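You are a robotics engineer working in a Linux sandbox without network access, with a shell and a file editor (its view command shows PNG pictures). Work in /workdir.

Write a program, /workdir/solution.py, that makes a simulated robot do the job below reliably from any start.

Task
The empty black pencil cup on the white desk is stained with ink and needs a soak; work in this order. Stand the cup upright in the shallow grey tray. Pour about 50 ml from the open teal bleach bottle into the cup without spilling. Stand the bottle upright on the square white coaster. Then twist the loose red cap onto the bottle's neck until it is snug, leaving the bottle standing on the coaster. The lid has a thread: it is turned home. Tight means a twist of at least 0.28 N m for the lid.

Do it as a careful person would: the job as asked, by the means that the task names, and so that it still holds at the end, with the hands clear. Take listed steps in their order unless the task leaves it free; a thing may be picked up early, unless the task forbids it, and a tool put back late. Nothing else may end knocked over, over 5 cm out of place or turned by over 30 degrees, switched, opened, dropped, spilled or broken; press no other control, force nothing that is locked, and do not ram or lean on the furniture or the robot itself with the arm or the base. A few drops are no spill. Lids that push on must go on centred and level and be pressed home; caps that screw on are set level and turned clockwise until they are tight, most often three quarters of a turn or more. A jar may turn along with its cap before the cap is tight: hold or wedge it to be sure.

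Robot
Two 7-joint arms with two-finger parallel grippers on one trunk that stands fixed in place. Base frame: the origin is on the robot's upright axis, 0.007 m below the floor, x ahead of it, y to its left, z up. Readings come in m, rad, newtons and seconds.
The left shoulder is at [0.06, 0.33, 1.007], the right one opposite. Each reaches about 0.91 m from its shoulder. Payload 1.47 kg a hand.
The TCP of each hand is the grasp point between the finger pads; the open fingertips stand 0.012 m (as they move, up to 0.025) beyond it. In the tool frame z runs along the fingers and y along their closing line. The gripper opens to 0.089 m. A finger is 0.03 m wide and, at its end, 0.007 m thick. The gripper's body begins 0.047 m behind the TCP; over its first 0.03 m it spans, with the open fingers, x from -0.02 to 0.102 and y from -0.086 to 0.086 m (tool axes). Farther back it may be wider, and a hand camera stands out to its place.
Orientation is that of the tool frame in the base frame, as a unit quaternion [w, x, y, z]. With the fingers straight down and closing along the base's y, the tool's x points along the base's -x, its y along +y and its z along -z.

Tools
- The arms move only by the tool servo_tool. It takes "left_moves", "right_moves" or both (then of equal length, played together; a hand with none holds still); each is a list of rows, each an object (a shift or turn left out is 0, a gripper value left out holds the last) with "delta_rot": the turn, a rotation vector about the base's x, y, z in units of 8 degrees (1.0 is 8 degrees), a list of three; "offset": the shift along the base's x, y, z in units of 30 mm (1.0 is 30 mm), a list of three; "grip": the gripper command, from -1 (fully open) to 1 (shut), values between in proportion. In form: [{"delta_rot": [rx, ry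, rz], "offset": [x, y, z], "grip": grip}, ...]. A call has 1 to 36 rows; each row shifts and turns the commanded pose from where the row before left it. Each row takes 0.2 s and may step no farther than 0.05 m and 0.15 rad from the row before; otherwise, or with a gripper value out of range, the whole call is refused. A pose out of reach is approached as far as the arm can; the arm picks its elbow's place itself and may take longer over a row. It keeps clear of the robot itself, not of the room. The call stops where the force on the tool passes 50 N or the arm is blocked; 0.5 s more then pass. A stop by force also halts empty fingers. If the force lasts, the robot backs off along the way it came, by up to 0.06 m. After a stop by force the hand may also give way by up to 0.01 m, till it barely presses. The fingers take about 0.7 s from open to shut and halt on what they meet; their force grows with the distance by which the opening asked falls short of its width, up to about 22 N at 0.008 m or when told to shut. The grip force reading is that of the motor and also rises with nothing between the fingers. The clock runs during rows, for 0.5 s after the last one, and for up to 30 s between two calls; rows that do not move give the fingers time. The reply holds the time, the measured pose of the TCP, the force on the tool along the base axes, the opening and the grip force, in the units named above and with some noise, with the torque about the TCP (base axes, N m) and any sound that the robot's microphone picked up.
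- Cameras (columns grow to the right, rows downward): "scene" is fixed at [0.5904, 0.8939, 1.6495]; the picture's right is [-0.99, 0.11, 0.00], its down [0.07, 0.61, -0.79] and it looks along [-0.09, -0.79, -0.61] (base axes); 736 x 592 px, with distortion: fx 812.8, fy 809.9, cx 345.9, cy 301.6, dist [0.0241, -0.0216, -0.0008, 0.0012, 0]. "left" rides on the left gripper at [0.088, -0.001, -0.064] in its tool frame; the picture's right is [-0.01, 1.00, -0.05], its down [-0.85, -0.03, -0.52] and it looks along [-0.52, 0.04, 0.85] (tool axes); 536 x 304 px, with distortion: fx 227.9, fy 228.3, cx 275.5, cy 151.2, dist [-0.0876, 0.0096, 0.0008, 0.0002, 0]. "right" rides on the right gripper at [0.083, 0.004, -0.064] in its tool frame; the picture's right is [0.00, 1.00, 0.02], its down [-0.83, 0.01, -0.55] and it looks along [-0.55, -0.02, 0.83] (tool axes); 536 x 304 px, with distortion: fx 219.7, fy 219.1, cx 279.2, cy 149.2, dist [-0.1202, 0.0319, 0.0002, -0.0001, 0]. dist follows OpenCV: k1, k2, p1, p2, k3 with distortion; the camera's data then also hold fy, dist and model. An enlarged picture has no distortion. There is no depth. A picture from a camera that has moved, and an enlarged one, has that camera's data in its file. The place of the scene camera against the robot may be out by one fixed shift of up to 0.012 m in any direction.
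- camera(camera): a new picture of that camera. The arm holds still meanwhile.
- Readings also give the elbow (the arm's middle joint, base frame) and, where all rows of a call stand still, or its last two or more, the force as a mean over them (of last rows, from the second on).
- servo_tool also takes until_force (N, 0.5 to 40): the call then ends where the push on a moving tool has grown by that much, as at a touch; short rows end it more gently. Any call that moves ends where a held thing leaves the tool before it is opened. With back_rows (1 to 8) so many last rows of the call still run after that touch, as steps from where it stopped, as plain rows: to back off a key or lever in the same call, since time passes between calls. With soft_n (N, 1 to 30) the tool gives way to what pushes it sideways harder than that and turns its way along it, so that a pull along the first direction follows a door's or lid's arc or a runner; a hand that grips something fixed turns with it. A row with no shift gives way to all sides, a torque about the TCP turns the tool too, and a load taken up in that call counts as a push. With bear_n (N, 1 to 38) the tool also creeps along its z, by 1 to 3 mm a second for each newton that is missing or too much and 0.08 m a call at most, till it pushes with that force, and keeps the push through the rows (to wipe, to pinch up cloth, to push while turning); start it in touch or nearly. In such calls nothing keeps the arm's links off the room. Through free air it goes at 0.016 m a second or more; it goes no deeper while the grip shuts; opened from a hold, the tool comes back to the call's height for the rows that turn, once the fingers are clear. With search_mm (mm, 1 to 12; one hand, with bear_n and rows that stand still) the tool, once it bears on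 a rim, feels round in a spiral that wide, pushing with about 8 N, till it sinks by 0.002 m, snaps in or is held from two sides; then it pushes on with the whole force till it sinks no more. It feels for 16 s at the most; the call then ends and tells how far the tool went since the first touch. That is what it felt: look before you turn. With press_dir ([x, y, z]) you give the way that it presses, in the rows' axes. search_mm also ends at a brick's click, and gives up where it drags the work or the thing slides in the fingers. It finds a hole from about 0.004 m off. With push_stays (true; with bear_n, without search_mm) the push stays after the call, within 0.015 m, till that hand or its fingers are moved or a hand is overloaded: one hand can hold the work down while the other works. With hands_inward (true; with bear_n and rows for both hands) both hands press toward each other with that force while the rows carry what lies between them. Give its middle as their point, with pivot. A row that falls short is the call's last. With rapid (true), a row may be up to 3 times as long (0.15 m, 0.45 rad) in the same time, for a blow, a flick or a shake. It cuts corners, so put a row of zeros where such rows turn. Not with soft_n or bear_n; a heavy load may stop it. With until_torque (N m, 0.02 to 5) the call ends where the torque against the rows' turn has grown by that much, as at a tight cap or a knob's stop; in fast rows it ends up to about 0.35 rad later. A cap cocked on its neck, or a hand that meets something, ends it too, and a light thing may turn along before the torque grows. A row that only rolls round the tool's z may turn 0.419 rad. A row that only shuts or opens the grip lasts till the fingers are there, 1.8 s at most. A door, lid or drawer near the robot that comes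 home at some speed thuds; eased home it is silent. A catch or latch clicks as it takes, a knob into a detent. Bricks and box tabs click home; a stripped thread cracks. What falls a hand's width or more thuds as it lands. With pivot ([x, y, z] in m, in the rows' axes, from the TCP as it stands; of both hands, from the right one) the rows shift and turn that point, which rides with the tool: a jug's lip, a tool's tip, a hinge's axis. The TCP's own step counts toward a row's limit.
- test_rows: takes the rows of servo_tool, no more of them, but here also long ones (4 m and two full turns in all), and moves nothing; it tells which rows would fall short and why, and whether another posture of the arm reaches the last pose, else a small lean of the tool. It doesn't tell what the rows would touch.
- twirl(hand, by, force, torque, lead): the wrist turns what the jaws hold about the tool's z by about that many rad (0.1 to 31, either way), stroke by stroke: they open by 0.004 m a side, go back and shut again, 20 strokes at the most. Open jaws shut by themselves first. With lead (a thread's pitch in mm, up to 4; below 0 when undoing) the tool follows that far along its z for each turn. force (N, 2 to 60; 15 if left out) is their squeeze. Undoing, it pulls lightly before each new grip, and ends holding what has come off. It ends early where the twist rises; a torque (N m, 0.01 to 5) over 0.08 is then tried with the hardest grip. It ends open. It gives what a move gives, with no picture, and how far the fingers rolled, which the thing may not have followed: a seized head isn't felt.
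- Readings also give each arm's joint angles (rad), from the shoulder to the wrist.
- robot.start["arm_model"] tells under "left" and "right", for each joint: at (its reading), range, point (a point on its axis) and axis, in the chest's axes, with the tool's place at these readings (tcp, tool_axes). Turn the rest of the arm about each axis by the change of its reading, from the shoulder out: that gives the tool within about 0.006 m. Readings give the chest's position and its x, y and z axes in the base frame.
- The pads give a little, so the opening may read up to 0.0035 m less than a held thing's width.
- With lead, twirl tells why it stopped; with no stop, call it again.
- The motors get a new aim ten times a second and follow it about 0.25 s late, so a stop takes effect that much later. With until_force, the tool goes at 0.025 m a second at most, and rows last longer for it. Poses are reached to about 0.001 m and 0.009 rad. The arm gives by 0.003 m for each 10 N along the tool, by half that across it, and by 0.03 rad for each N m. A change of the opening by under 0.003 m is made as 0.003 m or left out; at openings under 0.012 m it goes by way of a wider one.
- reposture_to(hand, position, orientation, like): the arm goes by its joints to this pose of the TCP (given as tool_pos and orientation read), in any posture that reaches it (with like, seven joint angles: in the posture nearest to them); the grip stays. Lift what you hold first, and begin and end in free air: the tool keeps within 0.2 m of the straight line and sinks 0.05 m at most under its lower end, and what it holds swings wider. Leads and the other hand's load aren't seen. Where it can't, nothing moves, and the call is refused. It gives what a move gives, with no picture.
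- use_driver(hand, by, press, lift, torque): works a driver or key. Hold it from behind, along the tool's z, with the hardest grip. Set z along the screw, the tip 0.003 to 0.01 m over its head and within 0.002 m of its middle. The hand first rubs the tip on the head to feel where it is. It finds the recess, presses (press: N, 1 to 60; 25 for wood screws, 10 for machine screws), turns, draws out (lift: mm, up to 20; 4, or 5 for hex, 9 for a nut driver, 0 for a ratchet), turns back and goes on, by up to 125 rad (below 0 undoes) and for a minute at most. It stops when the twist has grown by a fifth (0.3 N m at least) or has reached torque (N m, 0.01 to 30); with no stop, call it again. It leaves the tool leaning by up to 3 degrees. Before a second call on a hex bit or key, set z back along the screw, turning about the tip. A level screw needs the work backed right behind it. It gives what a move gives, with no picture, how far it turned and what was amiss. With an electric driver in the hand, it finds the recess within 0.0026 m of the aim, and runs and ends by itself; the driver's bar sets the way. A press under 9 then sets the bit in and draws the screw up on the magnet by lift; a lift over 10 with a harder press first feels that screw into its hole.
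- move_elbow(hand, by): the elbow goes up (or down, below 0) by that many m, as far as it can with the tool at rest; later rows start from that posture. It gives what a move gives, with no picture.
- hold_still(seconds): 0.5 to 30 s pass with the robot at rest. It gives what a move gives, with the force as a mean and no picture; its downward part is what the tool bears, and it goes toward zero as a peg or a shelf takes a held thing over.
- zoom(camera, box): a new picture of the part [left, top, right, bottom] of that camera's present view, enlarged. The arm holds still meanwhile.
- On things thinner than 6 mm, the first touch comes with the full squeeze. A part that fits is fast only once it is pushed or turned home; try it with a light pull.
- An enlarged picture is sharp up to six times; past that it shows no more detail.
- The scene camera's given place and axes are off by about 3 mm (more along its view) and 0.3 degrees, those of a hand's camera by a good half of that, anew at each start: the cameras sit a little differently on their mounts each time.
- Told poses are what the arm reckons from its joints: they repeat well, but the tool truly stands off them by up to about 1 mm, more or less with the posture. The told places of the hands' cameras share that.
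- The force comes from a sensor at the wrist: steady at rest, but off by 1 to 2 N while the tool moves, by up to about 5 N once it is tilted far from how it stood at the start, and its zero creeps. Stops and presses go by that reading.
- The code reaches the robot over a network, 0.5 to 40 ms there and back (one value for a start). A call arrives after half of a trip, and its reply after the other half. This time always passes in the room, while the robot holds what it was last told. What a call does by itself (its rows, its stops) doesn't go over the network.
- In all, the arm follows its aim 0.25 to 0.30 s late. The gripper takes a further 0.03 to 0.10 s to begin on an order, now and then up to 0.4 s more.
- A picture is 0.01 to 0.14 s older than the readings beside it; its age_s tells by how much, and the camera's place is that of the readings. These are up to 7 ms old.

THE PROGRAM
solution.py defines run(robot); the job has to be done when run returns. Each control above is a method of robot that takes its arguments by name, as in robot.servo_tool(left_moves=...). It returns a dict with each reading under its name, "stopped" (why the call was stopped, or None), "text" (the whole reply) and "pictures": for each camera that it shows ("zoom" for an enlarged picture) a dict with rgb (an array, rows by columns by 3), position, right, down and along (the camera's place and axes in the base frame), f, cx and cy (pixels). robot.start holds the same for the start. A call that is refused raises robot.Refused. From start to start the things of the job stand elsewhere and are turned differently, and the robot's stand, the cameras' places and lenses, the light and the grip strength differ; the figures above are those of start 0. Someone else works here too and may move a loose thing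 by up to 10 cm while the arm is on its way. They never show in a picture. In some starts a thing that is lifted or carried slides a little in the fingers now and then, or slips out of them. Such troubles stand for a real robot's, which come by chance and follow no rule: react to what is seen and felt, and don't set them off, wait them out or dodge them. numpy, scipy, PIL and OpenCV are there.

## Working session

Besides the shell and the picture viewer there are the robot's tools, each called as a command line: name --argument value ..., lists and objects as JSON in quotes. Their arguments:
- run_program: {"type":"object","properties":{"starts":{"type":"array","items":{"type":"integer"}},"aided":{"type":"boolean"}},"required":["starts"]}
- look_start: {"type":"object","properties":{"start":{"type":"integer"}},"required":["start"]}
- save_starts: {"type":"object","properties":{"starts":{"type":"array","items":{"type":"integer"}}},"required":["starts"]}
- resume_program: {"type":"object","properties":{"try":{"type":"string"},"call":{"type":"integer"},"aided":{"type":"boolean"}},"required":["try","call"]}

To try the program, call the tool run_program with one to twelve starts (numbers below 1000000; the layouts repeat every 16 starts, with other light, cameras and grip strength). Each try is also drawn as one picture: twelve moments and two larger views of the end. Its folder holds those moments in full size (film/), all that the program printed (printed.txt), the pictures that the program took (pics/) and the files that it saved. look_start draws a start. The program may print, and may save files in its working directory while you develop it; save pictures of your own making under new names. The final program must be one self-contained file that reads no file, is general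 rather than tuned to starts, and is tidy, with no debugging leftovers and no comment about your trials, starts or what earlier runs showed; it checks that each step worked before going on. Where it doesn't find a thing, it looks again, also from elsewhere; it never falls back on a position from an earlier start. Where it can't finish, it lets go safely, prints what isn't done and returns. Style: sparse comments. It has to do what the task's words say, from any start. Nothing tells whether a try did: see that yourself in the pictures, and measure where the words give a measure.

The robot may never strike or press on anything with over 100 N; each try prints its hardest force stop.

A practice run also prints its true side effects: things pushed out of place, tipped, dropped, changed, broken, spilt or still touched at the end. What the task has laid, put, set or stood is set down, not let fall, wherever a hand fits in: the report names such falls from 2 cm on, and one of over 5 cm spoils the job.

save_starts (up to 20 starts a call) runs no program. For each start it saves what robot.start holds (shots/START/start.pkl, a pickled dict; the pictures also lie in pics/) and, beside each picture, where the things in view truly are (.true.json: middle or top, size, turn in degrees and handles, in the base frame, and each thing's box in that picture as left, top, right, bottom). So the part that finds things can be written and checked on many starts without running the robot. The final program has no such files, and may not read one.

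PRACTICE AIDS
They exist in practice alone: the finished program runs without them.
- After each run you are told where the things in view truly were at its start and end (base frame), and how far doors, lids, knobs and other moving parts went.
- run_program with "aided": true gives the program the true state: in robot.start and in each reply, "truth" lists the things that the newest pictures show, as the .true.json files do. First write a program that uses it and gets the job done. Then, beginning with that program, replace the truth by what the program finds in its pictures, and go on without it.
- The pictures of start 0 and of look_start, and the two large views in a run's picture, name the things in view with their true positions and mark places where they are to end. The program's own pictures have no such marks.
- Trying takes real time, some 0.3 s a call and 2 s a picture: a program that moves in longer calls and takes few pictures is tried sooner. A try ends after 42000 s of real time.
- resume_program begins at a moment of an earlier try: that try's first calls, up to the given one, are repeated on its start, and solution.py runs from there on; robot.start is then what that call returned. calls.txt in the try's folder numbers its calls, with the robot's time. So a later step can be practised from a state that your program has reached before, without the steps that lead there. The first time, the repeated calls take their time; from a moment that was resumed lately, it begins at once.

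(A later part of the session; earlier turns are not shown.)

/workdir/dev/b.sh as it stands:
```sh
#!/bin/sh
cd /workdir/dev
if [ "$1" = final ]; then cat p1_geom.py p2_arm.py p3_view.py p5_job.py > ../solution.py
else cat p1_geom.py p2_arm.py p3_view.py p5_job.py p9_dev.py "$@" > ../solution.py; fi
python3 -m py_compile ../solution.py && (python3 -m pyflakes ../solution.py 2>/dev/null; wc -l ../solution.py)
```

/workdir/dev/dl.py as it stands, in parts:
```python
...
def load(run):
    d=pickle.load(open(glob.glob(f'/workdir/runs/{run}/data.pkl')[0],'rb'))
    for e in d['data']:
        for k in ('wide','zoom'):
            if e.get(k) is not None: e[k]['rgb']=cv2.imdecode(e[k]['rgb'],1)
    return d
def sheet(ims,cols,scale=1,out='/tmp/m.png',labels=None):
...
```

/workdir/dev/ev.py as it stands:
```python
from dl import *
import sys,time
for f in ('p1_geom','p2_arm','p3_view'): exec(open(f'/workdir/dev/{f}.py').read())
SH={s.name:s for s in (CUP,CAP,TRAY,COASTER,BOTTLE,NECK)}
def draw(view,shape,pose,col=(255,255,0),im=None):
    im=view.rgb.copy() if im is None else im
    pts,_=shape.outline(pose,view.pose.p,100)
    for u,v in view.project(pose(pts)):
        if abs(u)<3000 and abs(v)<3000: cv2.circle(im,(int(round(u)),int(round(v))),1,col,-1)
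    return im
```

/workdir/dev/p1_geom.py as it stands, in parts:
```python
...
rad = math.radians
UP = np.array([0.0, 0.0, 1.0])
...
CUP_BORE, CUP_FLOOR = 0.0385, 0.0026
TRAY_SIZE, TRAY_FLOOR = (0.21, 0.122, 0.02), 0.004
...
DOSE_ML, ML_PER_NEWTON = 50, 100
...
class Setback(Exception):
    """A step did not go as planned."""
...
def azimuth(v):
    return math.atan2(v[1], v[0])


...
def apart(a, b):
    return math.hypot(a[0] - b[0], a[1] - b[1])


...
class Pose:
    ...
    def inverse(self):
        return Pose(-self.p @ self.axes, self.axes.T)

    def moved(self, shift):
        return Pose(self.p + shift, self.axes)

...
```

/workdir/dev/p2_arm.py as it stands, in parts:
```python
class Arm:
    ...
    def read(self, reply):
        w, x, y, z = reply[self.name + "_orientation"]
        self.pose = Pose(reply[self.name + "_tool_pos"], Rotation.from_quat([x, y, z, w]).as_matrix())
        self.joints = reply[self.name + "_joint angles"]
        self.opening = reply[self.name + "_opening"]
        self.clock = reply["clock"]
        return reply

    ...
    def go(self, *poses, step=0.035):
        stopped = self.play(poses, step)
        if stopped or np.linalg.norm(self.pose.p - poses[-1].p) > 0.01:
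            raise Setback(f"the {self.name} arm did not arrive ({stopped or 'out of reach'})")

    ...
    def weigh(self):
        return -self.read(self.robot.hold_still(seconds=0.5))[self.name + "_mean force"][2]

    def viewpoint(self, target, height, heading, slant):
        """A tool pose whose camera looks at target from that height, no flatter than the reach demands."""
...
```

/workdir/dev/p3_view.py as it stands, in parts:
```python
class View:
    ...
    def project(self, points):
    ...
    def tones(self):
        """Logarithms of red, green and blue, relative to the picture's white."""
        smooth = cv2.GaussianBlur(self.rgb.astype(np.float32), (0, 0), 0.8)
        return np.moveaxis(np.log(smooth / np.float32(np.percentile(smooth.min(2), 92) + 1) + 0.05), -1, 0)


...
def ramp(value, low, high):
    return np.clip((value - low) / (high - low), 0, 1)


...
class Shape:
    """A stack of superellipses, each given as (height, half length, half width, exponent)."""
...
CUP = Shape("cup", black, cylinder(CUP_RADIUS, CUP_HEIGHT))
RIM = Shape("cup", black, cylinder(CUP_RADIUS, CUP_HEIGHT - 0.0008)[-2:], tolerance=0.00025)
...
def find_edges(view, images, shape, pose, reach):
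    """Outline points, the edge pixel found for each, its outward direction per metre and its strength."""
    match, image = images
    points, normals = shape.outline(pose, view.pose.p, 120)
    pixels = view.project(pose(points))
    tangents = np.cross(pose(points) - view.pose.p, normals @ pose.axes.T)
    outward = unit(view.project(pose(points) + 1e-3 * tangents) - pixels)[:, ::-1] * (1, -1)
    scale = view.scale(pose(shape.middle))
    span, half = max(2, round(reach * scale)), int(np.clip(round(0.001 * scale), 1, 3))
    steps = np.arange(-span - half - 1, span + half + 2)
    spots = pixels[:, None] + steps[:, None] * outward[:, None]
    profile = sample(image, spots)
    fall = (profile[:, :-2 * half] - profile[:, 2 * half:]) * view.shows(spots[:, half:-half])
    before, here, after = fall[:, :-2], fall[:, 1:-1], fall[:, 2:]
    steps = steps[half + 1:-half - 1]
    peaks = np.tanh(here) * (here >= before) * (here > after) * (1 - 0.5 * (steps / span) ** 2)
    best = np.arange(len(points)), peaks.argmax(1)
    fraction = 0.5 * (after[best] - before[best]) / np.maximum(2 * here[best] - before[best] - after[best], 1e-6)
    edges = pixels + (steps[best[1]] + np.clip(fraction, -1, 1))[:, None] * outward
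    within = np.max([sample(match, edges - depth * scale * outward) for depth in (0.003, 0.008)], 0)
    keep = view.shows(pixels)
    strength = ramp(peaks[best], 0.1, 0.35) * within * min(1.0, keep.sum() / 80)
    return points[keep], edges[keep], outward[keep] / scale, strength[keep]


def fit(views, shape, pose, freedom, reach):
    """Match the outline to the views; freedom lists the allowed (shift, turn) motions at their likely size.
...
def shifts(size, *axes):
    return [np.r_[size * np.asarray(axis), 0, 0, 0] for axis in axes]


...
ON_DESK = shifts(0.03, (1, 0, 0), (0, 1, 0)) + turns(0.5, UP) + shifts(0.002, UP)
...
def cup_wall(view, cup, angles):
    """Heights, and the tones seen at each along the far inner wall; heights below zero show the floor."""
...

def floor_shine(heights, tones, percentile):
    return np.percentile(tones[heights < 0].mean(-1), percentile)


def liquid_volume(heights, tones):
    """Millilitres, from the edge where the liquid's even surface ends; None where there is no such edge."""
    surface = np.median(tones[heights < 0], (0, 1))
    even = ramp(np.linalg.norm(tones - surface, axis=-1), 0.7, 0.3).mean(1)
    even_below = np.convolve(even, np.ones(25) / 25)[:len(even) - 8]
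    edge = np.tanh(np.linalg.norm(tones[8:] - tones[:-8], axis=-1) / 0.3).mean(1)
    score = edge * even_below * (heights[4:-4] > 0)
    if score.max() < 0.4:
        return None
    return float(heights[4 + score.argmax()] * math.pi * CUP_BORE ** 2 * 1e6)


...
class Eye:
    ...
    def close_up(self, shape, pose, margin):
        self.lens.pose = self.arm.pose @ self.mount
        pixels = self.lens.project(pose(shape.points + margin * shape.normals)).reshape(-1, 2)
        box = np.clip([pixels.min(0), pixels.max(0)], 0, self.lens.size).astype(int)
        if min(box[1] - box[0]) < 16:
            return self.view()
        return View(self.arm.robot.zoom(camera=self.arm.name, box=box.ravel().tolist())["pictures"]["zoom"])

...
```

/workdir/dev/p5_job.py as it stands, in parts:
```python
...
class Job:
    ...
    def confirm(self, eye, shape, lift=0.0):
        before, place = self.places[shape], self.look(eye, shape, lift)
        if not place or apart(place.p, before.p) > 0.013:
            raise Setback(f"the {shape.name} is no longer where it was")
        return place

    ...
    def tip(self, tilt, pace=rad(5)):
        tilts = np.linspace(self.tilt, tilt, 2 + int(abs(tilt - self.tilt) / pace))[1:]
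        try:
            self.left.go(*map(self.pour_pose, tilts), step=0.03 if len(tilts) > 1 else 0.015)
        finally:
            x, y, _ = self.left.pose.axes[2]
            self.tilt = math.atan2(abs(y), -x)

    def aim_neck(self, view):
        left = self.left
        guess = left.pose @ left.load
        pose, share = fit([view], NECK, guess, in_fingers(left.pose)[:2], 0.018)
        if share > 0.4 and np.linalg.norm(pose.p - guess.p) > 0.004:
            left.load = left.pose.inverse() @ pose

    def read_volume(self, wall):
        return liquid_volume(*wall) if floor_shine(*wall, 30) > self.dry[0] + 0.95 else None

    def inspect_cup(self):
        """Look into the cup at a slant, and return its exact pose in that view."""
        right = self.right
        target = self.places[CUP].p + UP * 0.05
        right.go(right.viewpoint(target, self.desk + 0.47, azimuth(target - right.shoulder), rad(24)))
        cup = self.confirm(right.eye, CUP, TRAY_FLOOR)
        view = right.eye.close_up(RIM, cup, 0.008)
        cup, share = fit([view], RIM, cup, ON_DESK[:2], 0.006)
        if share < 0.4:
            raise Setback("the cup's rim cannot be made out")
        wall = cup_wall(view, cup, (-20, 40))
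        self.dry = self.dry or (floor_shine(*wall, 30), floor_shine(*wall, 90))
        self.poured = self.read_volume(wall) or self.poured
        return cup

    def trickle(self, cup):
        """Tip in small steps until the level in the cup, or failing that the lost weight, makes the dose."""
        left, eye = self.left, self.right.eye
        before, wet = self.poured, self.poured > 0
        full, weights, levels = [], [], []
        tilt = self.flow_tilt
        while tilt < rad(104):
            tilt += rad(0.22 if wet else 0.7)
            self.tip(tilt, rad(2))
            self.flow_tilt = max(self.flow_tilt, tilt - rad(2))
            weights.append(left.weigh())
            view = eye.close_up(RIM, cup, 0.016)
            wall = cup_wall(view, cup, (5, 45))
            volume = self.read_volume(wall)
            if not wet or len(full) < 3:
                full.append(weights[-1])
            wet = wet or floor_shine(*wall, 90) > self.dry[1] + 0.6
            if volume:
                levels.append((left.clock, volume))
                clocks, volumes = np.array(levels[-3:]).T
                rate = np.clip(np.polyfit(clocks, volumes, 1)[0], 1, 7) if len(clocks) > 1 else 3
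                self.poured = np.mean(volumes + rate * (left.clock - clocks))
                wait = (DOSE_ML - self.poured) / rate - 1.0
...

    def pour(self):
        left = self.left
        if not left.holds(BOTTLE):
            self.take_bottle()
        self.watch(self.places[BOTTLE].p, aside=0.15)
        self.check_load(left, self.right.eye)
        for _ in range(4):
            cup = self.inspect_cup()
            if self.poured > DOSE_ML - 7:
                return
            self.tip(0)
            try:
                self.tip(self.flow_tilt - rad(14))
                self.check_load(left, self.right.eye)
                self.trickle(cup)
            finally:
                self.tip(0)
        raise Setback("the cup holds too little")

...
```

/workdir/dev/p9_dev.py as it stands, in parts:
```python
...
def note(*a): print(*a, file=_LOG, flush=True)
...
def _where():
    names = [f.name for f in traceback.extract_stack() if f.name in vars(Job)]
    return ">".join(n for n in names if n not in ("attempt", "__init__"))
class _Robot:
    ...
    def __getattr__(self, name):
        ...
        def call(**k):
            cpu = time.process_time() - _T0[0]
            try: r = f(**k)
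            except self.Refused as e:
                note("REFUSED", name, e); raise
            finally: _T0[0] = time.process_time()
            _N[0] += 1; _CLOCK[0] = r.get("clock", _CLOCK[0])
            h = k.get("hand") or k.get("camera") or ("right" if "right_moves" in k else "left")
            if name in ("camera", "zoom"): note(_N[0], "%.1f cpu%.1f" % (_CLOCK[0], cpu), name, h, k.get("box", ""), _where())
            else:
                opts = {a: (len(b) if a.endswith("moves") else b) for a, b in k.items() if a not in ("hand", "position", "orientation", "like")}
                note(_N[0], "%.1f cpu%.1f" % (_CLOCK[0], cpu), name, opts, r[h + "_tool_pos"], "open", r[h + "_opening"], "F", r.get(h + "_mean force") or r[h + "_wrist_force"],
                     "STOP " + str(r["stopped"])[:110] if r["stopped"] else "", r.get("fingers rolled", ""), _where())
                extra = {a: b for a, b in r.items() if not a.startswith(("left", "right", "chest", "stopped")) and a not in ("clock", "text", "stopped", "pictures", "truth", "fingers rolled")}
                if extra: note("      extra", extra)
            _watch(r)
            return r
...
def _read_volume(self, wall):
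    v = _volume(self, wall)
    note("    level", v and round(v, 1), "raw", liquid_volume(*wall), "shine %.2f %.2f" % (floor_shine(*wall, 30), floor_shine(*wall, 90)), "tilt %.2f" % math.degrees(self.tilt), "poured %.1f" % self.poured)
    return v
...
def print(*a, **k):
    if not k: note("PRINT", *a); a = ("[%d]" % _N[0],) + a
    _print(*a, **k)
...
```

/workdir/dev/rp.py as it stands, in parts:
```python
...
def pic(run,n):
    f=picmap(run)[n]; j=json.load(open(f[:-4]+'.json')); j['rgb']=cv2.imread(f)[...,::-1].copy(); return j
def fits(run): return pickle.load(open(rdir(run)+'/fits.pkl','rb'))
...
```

View /tmp/m.png

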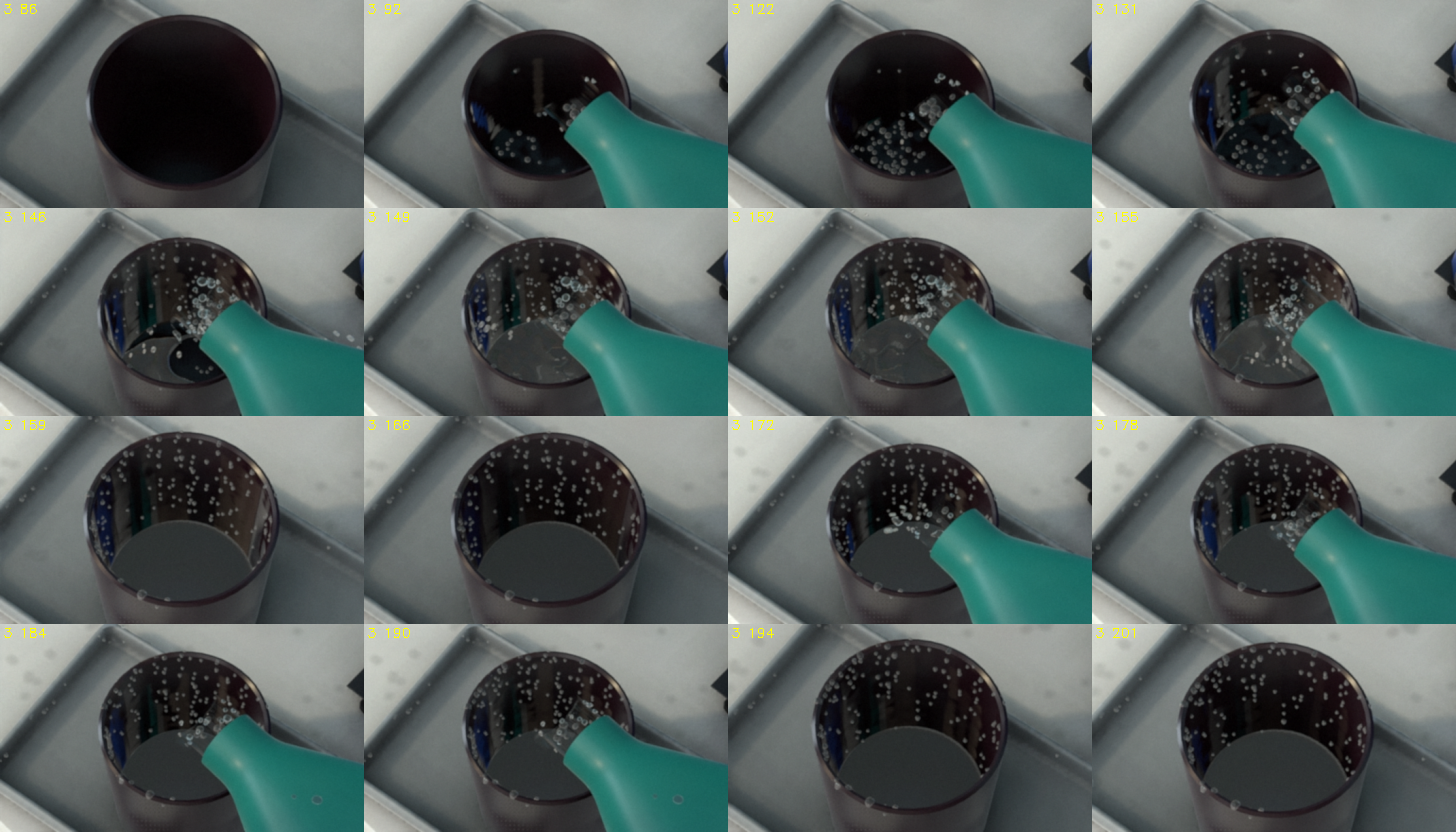

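```bash
cd /workdir/dev && python3 - <<'EOF'
s=open('p3_view.py').read()
s=s.replace("min(1.0, keep.sum() / 80)","min(1.0, 1.5 * keep.sum() / max(len(keep), 1))")
open('p3_view.py','w').write(s)
EOF
cat > e9.py <<'EOF'
from rp import *
run=sys.argv[1]
ims=[]
for k,f in enumerate(fits(run)):
    if f['shape']=='RIM' and (f['where'].endswith('inspect_cup') or len(sys.argv)>2):
        V=View(pic(run,f['n'])); cup,q=fit([V],RIM,Pose(*f['guess']),ON_DESK[:2],.006)
        print(f['n'],round(q,2),[ (v and round(v,1)) for v in (liquid_volume(*cup_wall(V,cup,a)) for a in ((-20,40),(5,45),(-45,-5),(-15,15),(20,50)))])
EOF
python3 e9.py 3
```

```text
72 0.82 [None, None, None, None, None]
79 0.71 [122.9, None, None, 122.9, None]
86 0.73 [None, 113.6, 116.4, None, 113.6]
159 0.7 [41.9, 43.8, 33.5, 40.0, 45.6]
166 0.74 [37.3, 41.0, 30.7, 36.3, 42.8]
194 0.77 [49.4, 51.2, 41.9, 46.6, 54.0]
201 0.63 [46.6, 48.4, 39.1, 43.8, 51.2]
```

```bash
cd /workdir/dev && python3 - <<'EOF'
s=open('p5_job.py').read()
a=s.index('    def read_volume'); b=s.index('    def pour(self)')
s=s[:a]+'''    def read_volume(self, wall):
        return liquid_volume(*wall) if floor_shine(*wall) > self.dry + 0.95 else None

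    def inspect_cup(self):
        """Look into the cup at a slant, and return its exact pose in that view."""
        right = self.right
        target = self.places[CUP].p + UP * 0.05
        right.go(right.viewpoint(target, self.desk + 0.47, azimuth(target - right.shoulder), rad(24)))
        cup = self.confirm(right.eye, CUP, TRAY_FLOOR)
        view = right.eye.close_up(RIM, cup, 0.008)
        cup, share = fit([view], RIM, cup, ON_DESK[:2], 0.006)
        if share < 0.35:
            raise Setback("the cup's rim cannot be made out")
        wall = cup_wall(view, cup, (-20, 40))
        self.dry = self.dry or floor_shine(*wall)
        self.poured = self.read_volume(wall) or self.poured
        return cup

    def trickle(self, cup):
        """Tip in small steps until the level in the cup, or failing that the lost weight, makes the dose."""
        left, eye = self.left, self.right.eye
        before, wet = self.poured, self.poured > 0
        full, weights, levels = [], [], []
        tilt, rate = self.flow_tilt, 0.0
        while tilt < rad(104):
            tilt += rad(0.7 if not wet else 0.35 if rate < 2 else 0.05)
            self.tip(tilt, rad(1.5))
            self.flow_tilt = max(self.flow_tilt, tilt - rad(1.5))
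            weights.append(left.weigh())
            view = eye.close_up(RIM, cup, 0.016)
            rim, share = fit([view], RIM, cup, ON_DESK[:2], 0.006)
            if share < 0.25 or apart(rim.p, cup.p) > 0.002:
                raise Setback("the cup has moved")
            wall = cup_wall(view, cup, (5, 45))
            volume = self.read_volume(wall)
            if not wet or len(full) < 3:
                full.append(weights[-1])
            wet = wet or floor_shine(*wall) > self.dry + 0.25
            if volume:
                levels.append((left.clock, volume))
                clocks, volumes = np.array(levels[-3:]).T
                rate = np.clip(np.polyfit(clocks, volumes, 1)[0], 1, 6) if len(clocks) > 1 else 3
                self.poured = np.mean(volumes + rate * (left.clock - clocks))
                wait = (DOSE_ML - self.poured) / rate - 0.3
                if wait < 1.5:
                    return time.sleep(max(wait, 0))
            elif len(weights) > len(full) + 2:
                self.poured = before + (np.mean(full) - np.mean(weights[-3:])) * ML_PER_NEWTON
                if self.poured > DOSE_ML:
                    return None
            self.aim_neck(view)
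        raise Setback("too little runs from the bottle")

'''+s[b:]
open('p5_job.py','w').write(s)
s=open('p3_view.py').read()
s=s.replace('''def floor_shine(heights, tones, percentile):
    return np.percentile(tones[heights < 0].mean(-1), percentile)''','''def floor_shine(heights, tones):
    return np.percentile(tones[heights < 0].mean(-1), 30)''')
s=s.replace('''    score = edge * even_below * (heights[4:-4] > 0)
    if score.max() < 0.4:
        return None
    return float(heights[4 + score.argmax()] * math.pi * CUP_BORE ** 2 * 1e6)''','''    score = edge * even_below * (heights[4:-4] > 0)
    depth = heights[4 + score.argmax()]
    if score.max() < 0.4 or depth < 0.003:
        return None
    return float(depth * math.pi * CUP_BORE ** 2 * 1e6)''')
open('p3_view.py','w').write(s)
s=open('p9_dev.py').read()
s=s.replace('''"shine %.2f %.2f" % (floor_shine(*wall, 30), floor_shine(*wall, 90))''','''"shine %.2f" % floor_shine(*wall)''')
s=s.replace('''note(_N[0], "%.1f cpu%.1f" % (_CLOCK[0], cpu), name, opts,''','''note(_N[0], "%.1f" % _CLOCK[0], "cpu%.1f" % cpu if cpu > .5 else "", name.replace("servo_tool", ""), " ".join("%s=%s" % (a.replace("_moves", ""), b) for a, b in opts.items()),''')
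s=s.replace('''note(_N[0], "%.1f cpu%.1f" % (_CLOCK[0], cpu), name, h, k.get("box", ""), _where())''','''note(_N[0], "cpu%.1f" % cpu if cpu > .5 else "", name, h, _where())''')
open('p9_dev.py','w').write(s)
EOF
./b.sh
```

```text
1070 ../solution.py
```

run_program --starts '[2]' --aided true

```text
start 2: the program crashed; ended at 4 s after 1 calls; force stops 0; side effects: none; picture: runs/019_start2/film.png
truly, at the start (base frame, m): pencil cup middle [0.825, 0.223, 0.807], turned -89.0 degrees; stone tray middle [0.634, 0.158, 0.77], turned -90.0 degrees; bleach bottle middle [0.602, -0.031, 0.891], turned -66.0 degrees; transfer coaster middle [0.677, -0.144, 0.763], turned 90.0 degrees
truly, at the end (base frame, m): pencil cup middle [0.825, 0.223, 0.807], turned -89.0 degrees; stone tray middle [0.634, 0.158, 0.77], turned -90.0 degrees; bleach bottle middle [0.602, -0.031, 0.891], turned -66.0 degrees; transfer coaster middle [0.677, -0.144, 0.763], turned 90.0 degrees; cd player stop button middle [0.766, 0.019, 0.863], slid to -0.0 (shut 0.0, open 0.003); cd player skip button middle [0.765, 0.103, 0.863], slid to -0.0 (shut 0.0, open 0.003); cd player play button middle [0.765, 0.129, 0.863], slid to -0.0 (shut 0.0, open 0.003); cd player lid middle [0.848, 0.07, 0.89], turned to -0.0 degrees (shut 0.0, open 85.0)
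truly, parts that move: cd player stop button slides from 0 (shut) to 3 (open) mm: -0 at the start, -0 to -0 on the way, -0 at the end; cd player skip button slides from 0 (shut) to 3 (open) mm: -0 at the start, -0 to -0 on the way, -0 at the end; cd player play button slides from 0 (shut) to 3 (open) mm: -0 at the start, -0 to -0 on the way, -0 at the end; cd player lid turns from 0 (shut) to 85 (open) degrees: -0 at the start, -0 to -0 on the way, -0 at the end
Traceback (most recent call last):
  File "solution.py", line 1069, in run
    try: _run(_Robot(robot))
         ~~~~^^^^^^^^^^^^^^^
  File "solution.py", line 996, in run
    if job.attempt(step):
       ~~~~~~~~~~~^^^^^^
  File "solution.py", line 982, in attempt
    action(*arguments)
    ~~~~~~^^^^^^^^^^^^
  File "solution.py", line 646, in survey
    self.right.adopt(RIGHT_POSTURE, Pose((0.55, -0.12, 1.16), tool_frame(rad(10), rad(32))))
    ~~~~~~~~~~~~~~~~^^^^^^^^^^^^^^^^^^^^^^^^^^^^^^^^^^^^^^^^^^^^^^^^^^^^^^^^^^^^^^^^^^^^^^^^
  File "solution.py", line 205, in adopt
    reply = self.robot.reposture_to(hand=self.name, position=(pose.p + shift).tolist(), orientation=[w, x, y, z],
  File "solution.py", line 1045, in call
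    _watch(r)
    ~~~~~~^^^
  File "solution.py", line 1018, in _watch
    if t["name"] not in [k for k, _ in _KEYS.values()]: t["name"] += str(t["size"])
                                                                         ~^^^^^^^^
KeyError: 'size'
```

```bash
cd /workdir/dev && sed -i 's/str(t\["size"\])/str(t.get("size"))/' p9_dev.py && ./b.sh
```

```text
1070 ../solution.py
```

run_program --starts '[2]' --aided true

```text
start 2: the program ran to its end; ended at 76 s after 79 calls; force stops 0; side effects: none; picture: runs/020_start2/film.png
truly, at the start (base frame, m): pencil cup middle [0.825, 0.223, 0.807], turned -89.0 degrees; stone tray middle [0.634, 0.158, 0.77], turned -90.0 degrees; bleach bottle middle [0.602, -0.031, 0.891], turned -66.0 degrees; transfer coaster middle [0.677, -0.144, 0.763], turned 90.0 degrees
truly, at the end (base frame, m): pencil cup middle [0.825, 0.223, 0.807], turned -89.0 degrees; stone tray middle [0.634, 0.158, 0.77], turned -90.0 degrees; bleach bottle middle [0.602, -0.031, 0.891], turned -66.0 degrees; transfer coaster middle [0.677, -0.144, 0.763], turned 90.0 degrees; desk lamp middle [0.79, 0.294, 0.919], turned -89.0 degrees; cd player play button middle [0.765, 0.129, 0.863], slid to -0.0 (shut 0.0, open 0.003); cd player skip button middle [0.765, 0.103, 0.863], slid to -0.0 (shut 0.0, open 0.003); desk lamp power switch middle [0.734, 0.339, 0.794], turned to -0.0 degrees (shut 0.0, open 50.0); cd player lid middle [0.848, 0.07, 0.89], turned to -0.0 degrees (shut 0.0, open 85.0); cd player stop button middle [0.766, 0.019, 0.863], slid to -0.0 (shut 0.0, open 0.003); cd player middle [0.835, 0.07, 0.816], turned -89.0 degrees; desk drawer middle [0.705, 0.246, 0.648], slid to 0.0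 (shut 0.0, open 0.3); soap dispenser pump middle [0.751, 0.571, 0.847], slid to -0.0 (shut 0.0, open 0.013); soap dispenser middle [0.755, 0.562, 0.76], turned -69.0 degrees; sleeve pack middle [0.885, 0.563, 0.779], turned -85.0 degrees; headset middle [0.614, 0.59, 0.769], turned -81.0 degrees
truly, parts that move: cd player stop button slides from 0 (shut) to 3 (open) mm: -0 at the start, -0 to -0 on the way, -0 at the end; cd player skip button slides from 0 (shut) to 3 (open) mm: -0 at the start, -0 to -0 on the way, -0 at the end; cd player play button slides from 0 (shut) to 3 (open) mm: -0 at the start, -0 to -0 on the way, -0 at the end; cd player lid turns from 0 (shut) to 85 (open) degrees: -0 at the start, -0 to -0 on the way, -0 at the end; desk lamp power switch turns from 0 (shut) to 50 (open) degrees: -0 at the start, -0 to -0 on the way, -0 at the end; desk drawer slides from 0 (shut) to 300 (open) mm: 0 at the start, 0 to 0 on the way, 0 at the end; soap dispenser pump slides from 0 (shut) to 13 (open) mm: -0 at the start, -0 to -0 on the way, -0 at the end
[23] Setback: the cup is no longer where it was.
[38] Setback: the cup is no longer where it was.
[51] Setback: the cup is no longer where it was.
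[64] Setback: the cup is no longer where it was.
[77] Setback: the cup is no longer where it was.
[79] Not done: stand the cup in the tray; pour 50 ml into the cup; stand the bottle on the coaster; twist the cap tight.
```

```bash
cd /workdir/runs/020_start2; sed -n 1,62p log.txt | cut -c1-170
```

```text
1 3.9  reposture_to  [0.5503, -0.1195, 1.1599] open 0.0889 F [0.1, -0.1, 0.1]   survey
2  camera right survey>find>look
    fit#0 bottle share 0.70 [ 0.6078 -0.0168  0.7502] yaw -8 tilt 0.0 d [2.8 2.7 0.2] ERR [ 5.8 14.2 -9.3] yaw 58 tilt 0.0/0
    fit#1 bottle share 0.70 [ 0.6016 -0.0239  0.7501] yaw 120 tilt 0.0 d [ 1.6 -4.4  0.1] ERR [-0.4  7.1 -9.4] yaw 6 tilt 0.0/0
    fit#2 bottle share 0.43 [ 0.597  -0.0061  0.7499] yaw 118 tilt 0.0 d [  2.  -11.6  -0.1] ERR [-5.  24.9 -9.6] yaw 4 tilt 0.0/0
    fit#3 bottle share 0.32 [ 0.6794 -0.5136  0.75  ] yaw 121 tilt 0.0 d [-0.6 -9.1  0. ] ERR [  77.4 -482.6   -9.5] yaw 7 tilt 0.0/0
3 cpu1.4 zoom right survey>find>look
    fit#4 bottle share 0.58 [ 0.6076 -0.0182  0.7505] yaw -12 tilt 0.0 d [-0.2 -1.3  0.3] ERR [ 5.6 12.8 -9. ] yaw 54 tilt 0.0/0
4 6.5   right=3 [0.5647, -0.0266, 1.1563] open 0.0889 F [0.1, -0.4, 0.0]   survey>watch
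5  zoom right survey>find>look
    fit#5 bottle share 0.46 [ 0.6019 -0.0273  0.7502] yaw -49 tilt 0.0 d [-5.7 -9.2  0.2] ERR [-0.1  3.7 -9.3] yaw 17 tilt 0.0/0
6  camera right survey>find>look
    fit#6 bottle share 0.97 [ 0.6004 -0.0298  0.751 ] yaw 114 tilt 0.0 d [ 2.8 -1.6  1. ] ERR [-1.6  1.2 -8.5] yaw -0 tilt 0.0/0
    fit#7 bottle share 0.06 [ 0.5751 -0.0042  0.75  ] yaw 29 tilt 0.0 d [-2.5 -1.1 -0. ] ERR [-26.9  26.8  -9.5] yaw -85 tilt 0.0/0
    fit#8 bottle share 0.00 [0.5726 0.0118 0.75  ] yaw 30 tilt 0.0 d [0. 0. 0.] ERR [-29.4  42.8  -9.5] yaw -84 tilt 0.0/0
    fit#9 bottle share 0.36 [ 0.5963 -0.0411  0.75  ] yaw 15 tilt 0.0 d [-1.3  7.   0. ] ERR [ -5.7 -10.1  -9.5] yaw 81 tilt 0.0/0
7 cpu0.5 zoom right survey>find>look
    fit#10 bottle share 0.99 [ 0.6001 -0.0302  0.7524] yaw 113 tilt 0.0 d [-0.3 -0.4  1.4] ERR [-1.9  0.8 -7.1] yaw -1 tilt 0.0/0
8  zoom right survey
9 8.9   right=6 [0.5558, -0.2319, 1.1538] open 0.0889 F [0.1, -0.2, 0.1]   survey>watch
10  zoom right survey
    fit#11 bottle share 0.79 [ 0.6005 -0.0298  0.7644] yaw 115 tilt 0.0 d [ 0.5  0.4 14.4] ERR [-1.5  1.2  4.9] yaw 1 tilt 0.0/0
11 10.9   right=6 [0.558, -0.0379, 1.169] open 0.0889 F [0.2, -0.3, -0.4]   place_cup>take_cup>watch
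12  camera right place_cup>take_cup>find>look
    fit#12 tray share 0.55 [0.4434 0.3188 0.7644] yaw 1 tilt 0.0 d [ 3.4 -3.3 -0.1] ERR [-190.6  160.8    4.4] yaw -89 tilt 0.0/0
    fit#13 tray share 0.60 [0.4878 0.2751 0.7644] yaw 90 tilt 0.0 d [-2.2 -7.  -0.1] ERR [-146.2  117.1    4.4] yaw 0 tilt 0.0/0
    fit#14 tray share 0.61 [0.6319 0.1616 0.7644] yaw 89 tilt 0.0 d [ 1.9 -5.5 -0. ] ERR [-2.1  3.6  4.4] yaw -1 tilt 0.0/0
    fit#15 tray share 0.56 [ 0.4959 -0.4277  0.7644] yaw 91 tilt 0.0 d [ 0.9  5.2 -0.1] ERR [-138.1 -585.7    4.4] yaw 1 tilt 0.0/0
13 cpu4.6 zoom right place_cup>take_cup>find>look
    fit#16 tray share 0.67 [0.4431 0.3181 0.7643] yaw 1 tilt 0.0 d [-0.2 -0.7 -0.1] ERR [-190.9  160.1    4.3] yaw -89 tilt 0.0/0
14 19.4  reposture_to  [0.4998, 0.2601, 1.15] open 0.0889 F [-0.3, 0.0, -1.0]   place_cup>take_cup
15  camera left place_cup>take_cup>look
    fit#17 cup share 0.98 [0.8145 0.2221 0.7644] yaw 3 tilt 0.0 d [-0.5 -3.  -0. ] ERR [-10.5  -0.9   4.9] yaw -0 tilt 0.0/0
    fit#18 cup share 0.96 [0.8143 0.222  0.7645] yaw 4 tilt 0.0 d [14.3  6.9  0.1] ERR [-10.7  -1.    5. ] yaw -0 tilt 0.0/0
    fit#19 cup share 0.99 [0.8149 0.222  0.7642] yaw 4 tilt 0.0 d [-40.1   1.9  -0.3] ERR [-10.1  -1.    4.7] yaw 0 tilt 0.0/0
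    fit#20 cup share 0.24 [0.6176 0.6523 0.7644] yaw -6 tilt 0.0 d [-2.4 -2.8 -0. ] ERR [-207.4  429.3    4.9] yaw -0 tilt 0.0/0
16  zoom left place_cup>take_cup>look
    fit#21 cup share 0.65 [0.8156 0.2226 0.7646] yaw 5 tilt 0.0 d [1.1 0.5 0.2] ERR [-9.4 -0.4  5.1] yaw 0 tilt 0.0/0
17 21.8   right=7 [0.4032, 0.1213, 1.1703] open 0.0889 F [0.7, -0.4, -0.5]   place_cup>take_cup>watch
18 23.1   left=1 [0.5, 0.2603, 1.1499] open 0.0221 F [-0.07, 0.28, -1.14]   place_cup>take_cup
19 25.6   left=9 [0.7053, 0.2383, 0.9303] open 0.0221 F [-0.6, 0.1, -1.4]   place_cup>take_cup>approach
20  zoom left place_cup>take_cup>approach>confirm>look
    fit#22 cup share 0.18 [0.7934 0.2227 0.7635] yaw -3 tilt 0.0 d [-22.2   0.1  -0.9] ERR [-31.6  -0.3   4. ] yaw -0 tilt 0.0/0
21  camera left place_cup>take_cup>approach>confirm>look
    fit#23 cup share 0.29 [0.7908 0.2186 0.7635] yaw -0 tilt 0.0 d [-24.8  -4.   -0.9] ERR [-34.2  -4.4   4. ] yaw 0 tilt 0.0/0
    fit#24 cup share 0.50 [0.7868 0.2134 0.7645] yaw -0 tilt 0.0 d [11.2  0.8  0.1] ERR [-38.2  -9.6   5. ] yaw 0 tilt 0.0/0
    fit#25 cup share 0.30 [0.8019 0.2216 0.7632] yaw 13 tilt 0.0 d [-38.8  -1.   -1.3] ERR [-23.1  -1.4   3.7] yaw -0 tilt 0.0/0
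    fit#26 cup share 0.19 [0.896  0.2405 0.7643] yaw -0 tilt 0.0 d [-19.6  -2.1  -0.2] ERR [71.  17.5  4.8] yaw 0 tilt 0.0/0
22  zoom left place_cup>take_cup>approach>confirm>look
    fit#27 cup share 0.29 [0.7885 0.2139 0.7643] yaw -4 tilt 0.0 d [ 1.8  0.5 -0.2] ERR [-36.5  -9.1   4.8] yaw 0 tilt 0.0/0
23  zoom left place_cup>take_cup>approach>confirm>look
    fit#28 cup share 0.28 [0.7915 0.2142 0.7637] yaw -0 tilt 0.0 d [ 0.7 -4.3  0.1] ERR [-33.5  -8.8   4.2] yaw 0 tilt 0.0/0
PRINT Setback: the cup is no longer where it was.
24 27.1  hold_still seconds=0.5 [0.7051, 0.2383, 0.9304] open 0.0221 F [-0.61, 0.19, -1.38]   recover
25 28.1  hold_still seconds=0.5 [0.7051, 0.2383, 0.9304] open 0.0221 F [-0.61, 0.2, -1.38]   recover
26 30.0   right=7 [0.5582, -0.0377, 1.1697] open 0.0889 F [-0.2, -0.5, 0.2]   place_cup>take_cup>watch
27  zoom right place_cup>take_cup>find>look
    fit#29 tray share 0.44 [0.4427 0.3178 0.7645] yaw 1 tilt 0.0 d [-0.4 -0.2  0. ] ERR [-191.3  159.8    4.5] yaw -89 tilt 0.0/0
28  camera right place_cup>take_cup>find>look
    fit#30 tray share 0.50 [0.4879 0.2065 0.7642] yaw 90 tilt 0.0 d [-0.3  3.4 -0.2] ERR [-146.1   48.5    4.2] yaw -0 tilt 0.0/0
    fit#31 tray share 0.43 [0.4348 0.309  0.7644] yaw 165 tilt 0.0 d [-3.3  1.   0. ] ERR [-199.2  151.     4.4] yaw 75 tilt 0.0/0
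    fit#32 tray share 0.36 [0.4868 0.2961 0.7644] yaw 166 tilt 0.0 d [-6.4 -2.  -0. ] ERR [-147.2  138.1    4.4] yaw 76 tilt 0.0/0
```

```bash
cd /workdir/dev && python3 rp.py 3 .85 2:f0 f4 f11 f12 f15 f16 f17 f21 f22 f24 f14 f6
```

```text
(no output)
```

View /tmp/m.png

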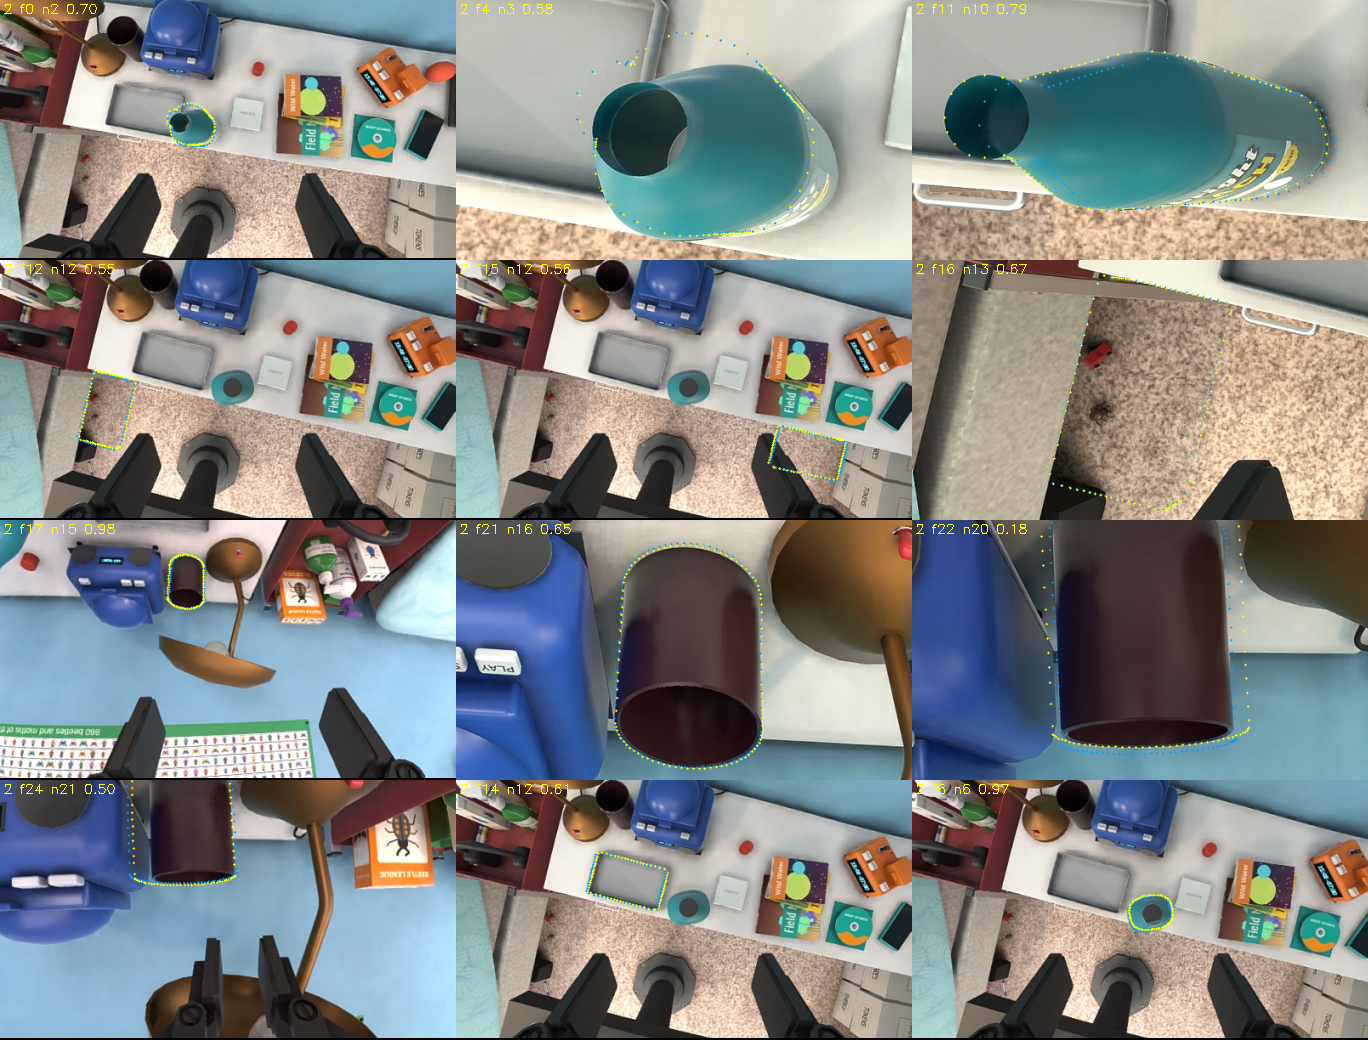

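```bash
cd /workdir/dev && cat > f1.py <<'EOF'
from rp import *
def tool(st,h):
    w,x,y,z=st[h+'_orientation']; return Pose(st[h+'_tool_pos'],Rotation.from_quat([x,y,z,w]).as_matrix())
if __name__=='__main__':
  ims=[]
  for s,h in ((3,'right'),(6,'right'),(2,'left'),(3,'left')):
    st=pickle.load(open(f'/workdir/shots/{s}/start.pkl','rb')); V=View(st['pictures'][h]); T=tool(st,h)
    print((T.inverse()@V.pose).p)
    k=2.6; im=cv2.resize((255*(V.rgb/255)**.55).astype(np.uint8),None,fx=k,fy=k,interpolation=cv2.INTER_CUBIC)
    for sy in (-1,1):
        for x in (-.015,.015):
            for y in (.0444,.0514):
                for z in (.012,0,-.012,-.024):
                    u,v=(V.project(T((x,sy*y,z)))+.5)*k-.5; cv2.circle(im,(int(round(u)),int(round(v))),2,(255,255,0) if y<.05 else (255,0,0),-1)
    ims.append(im[int(185*k):])
  sheet(ims,1)
EOF
python3 f1.py
```

```text
[ 0.0873  0.0005 -0.0678]
[ 0.0922  0.0021 -0.0689]
[ 0.0892 -0.0049 -0.068 ]
[ 0.0875  0.0015 -0.0657]
```

View /tmp/m.png

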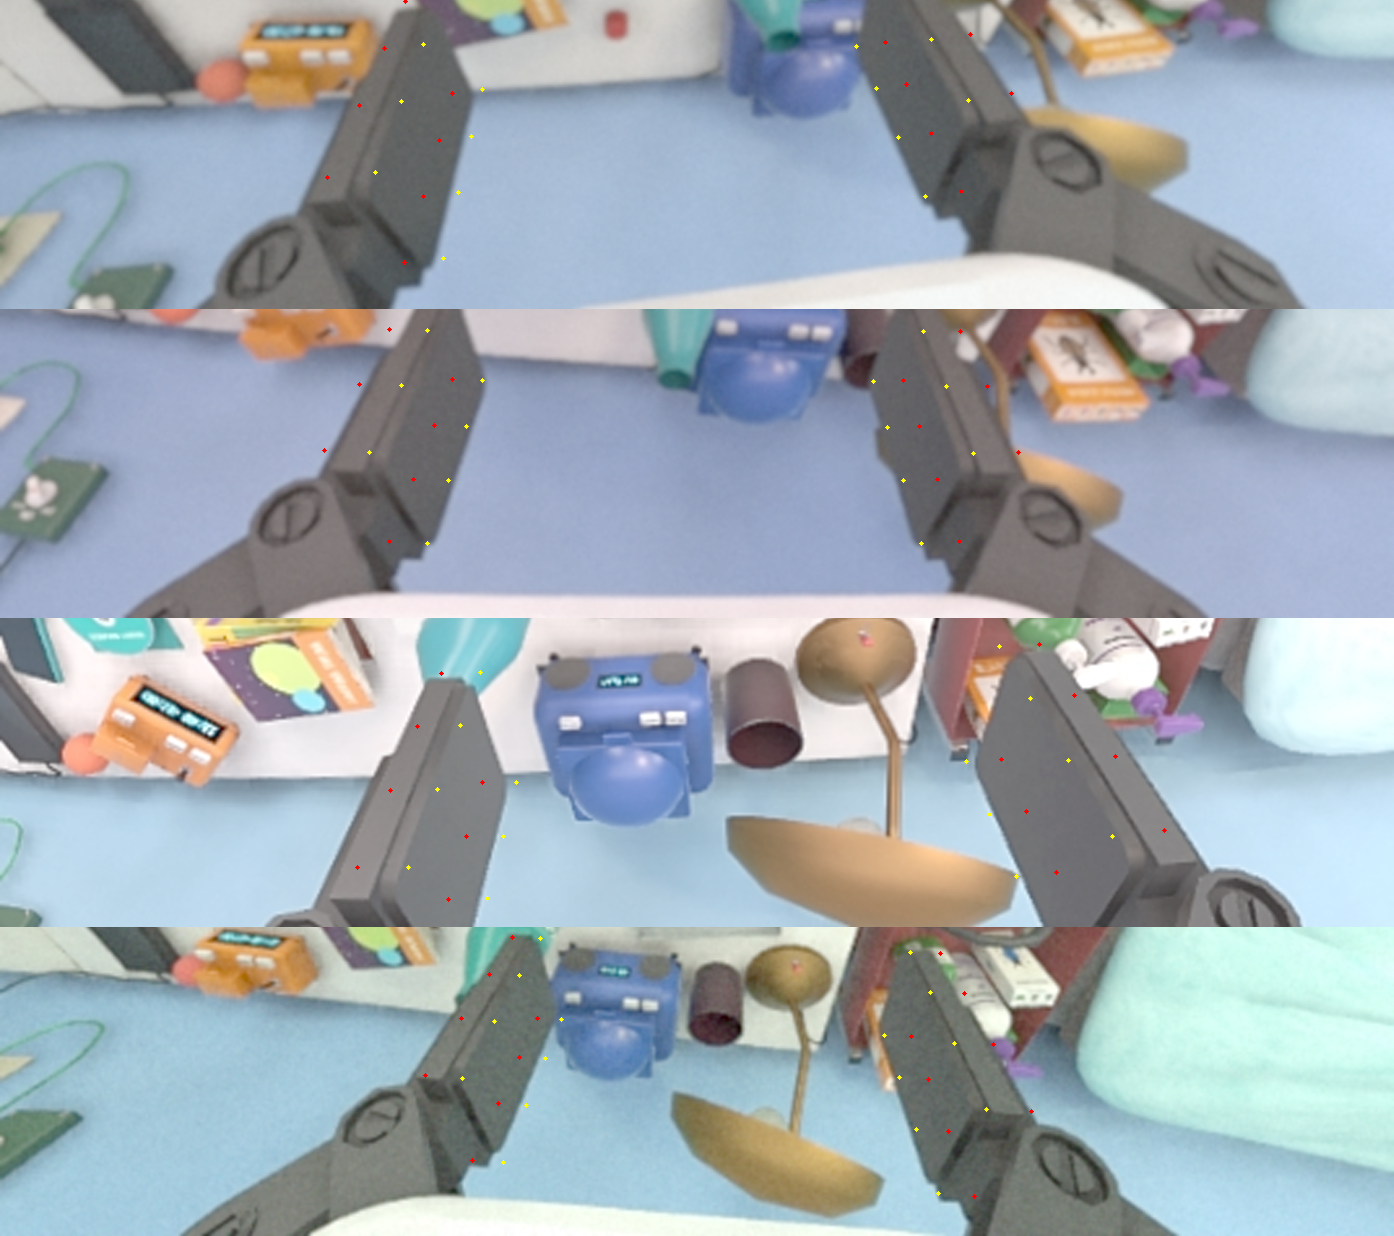

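```bash
cd /workdir/dev && cat > f2.py <<'EOF'
from f1 import *
def dark(tones, scale):
    level = tones.max(0)
    return ramp(level, -0.5, -0.9), -6 * np.exp(level)
FINGER=Shape('finger',dark,[(z-0.022,0.015,0.0035,30) for z in np.linspace(0,0.034,12)],tolerance=.0004)
def align(p,T,w,show=None):
    vs=[]
    for side in (-1,1):
        V=View(p); V.pose=V.pose.moved(side*(w/2+.0035)*T.axes[:,1]); vs.append(V)
    seen,q=fit(vs,FINGER,T,shifts(.005,*np.eye(3)),.005)
    if show is not None: show.append(draw(vs[1],FINGER,seen,im=draw(vs[0],FINGER,seen))[150:,100:440])
    return (T.p-seen.p)@T.axes,q
if __name__=='__main__':
  ims=[];A=[]
  for s in range(16):
    st=pickle.load(open(f'/workdir/shots/{s}/start.pkl','rb')); out=[]
    for h in ('left','right'):
        T=tool(st,h); o,q=align(st['pictures'][h],T,st[h+'_opening'],ims); M=T.inverse()@View(st['pictures'][h]).pose
        A.append(np.r_[o,o@M.axes]*1e3); out.append(f"{h} {A[-1].round(1)} {q:.2f}")
    print(s,*out)
  print(np.mean(A,0),np.std(A,0))
  sheet(ims[:16],2,2)
EOF
python3 f2.py
```

```text
0 left [ 1.5  2.7  2.7  2.5 -2.7  1.6] 0.75 right [ 1.9 -0.1  2.  -0.1 -2.7  0.6] 0.76
1 left [ 2.1 -0.4  2.9 -0.7 -3.3  1.1] 0.81 right [-0.9  0.1  4.8  0.4 -1.3  4.7] 0.92
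2 left [-2.8  0.1  4.5  0.3 -0.   5.3] 0.79 right [ 0.1  1.2  4.5  1.3 -2.1  4. ] 0.81
3 left [ 0.1  1.6 -0.8  1.5  0.4 -0.8] 0.72 right [ 0.2  1.3  2.4  1.  -1.7  1.9] 0.81
4 left [ 0.   1.2 -0.9  1.2  0.3 -0.8] 0.80 right [-0.4  1.   1.4  1.  -0.3  1.4] 0.82
5 left [-2.9  0.5  6.7  0.3 -0.7  7.3] 0.82 right [-3.4 -0.8  5.3 -0.8 -0.3  6.3] 0.77
6 left [-1.2 -0.2  4.8  0.2 -1.3  4.8] 0.86 right [ 4.   0.  -0.4  0.  -3.  -2.7] 0.57
7 left [-0.5  0.5  1.5  0.6 -0.2  1.5] 0.87 right [-0.9 -1.2  1.7 -1.2 -0.1  2. ] 0.76
8 left [-0.9  1.9  2.4  1.7 -0.5  2.6] 0.71 right [ 1.9 -0.1  3.6 -0.4 -3.3  2.3] 0.78
9 left [-0.7  3.5  3.2  3.4 -0.9  3.3] 0.75 right [ 0.6  1.4  3.2  1.4 -2.4  2.2] 0.69
10 left [ 0.7  1.   3.3  0.9 -2.3  2.5] 0.85 right [ 0.8  0.8  3.7  0.5 -2.4  3. ] 0.65
11 left [-1.4  1.7  5.3  1.3 -1.4  5.4] 0.69 right [-0.1 -1.   3.2 -0.9 -1.7  2.7] 0.78
12 left [-0.8  1.5  5.1  2.  -1.9  4.6] 0.63 right [ 0.3  1.9  3.8  1.7 -2.5  3. ] 0.74
13 left [ 0.   0.6  0.7  0.6 -0.4  0.6] 0.65 right [ 0.3  0.2  2.7  0.1 -1.6  2.2] 0.68
14 left [-0.1  0.5  1.8  0.5 -0.8  1.6] 0.76 right [ 2.9  3.6  1.4  3.5 -3.3 -0.6] 0.82
15 left [ 0.6  2.3  2.9  2.1 -2.2  2.1] 0.86 right [-2.8  1.1  3.9  1.4  0.   4.7] 0.85
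[-0.0682  0.8842  2.9149  0.8611 -1.4541  2.5182] [1.6064 1.1492 1.7736 1.1044 1.1305 2.153 ]
```

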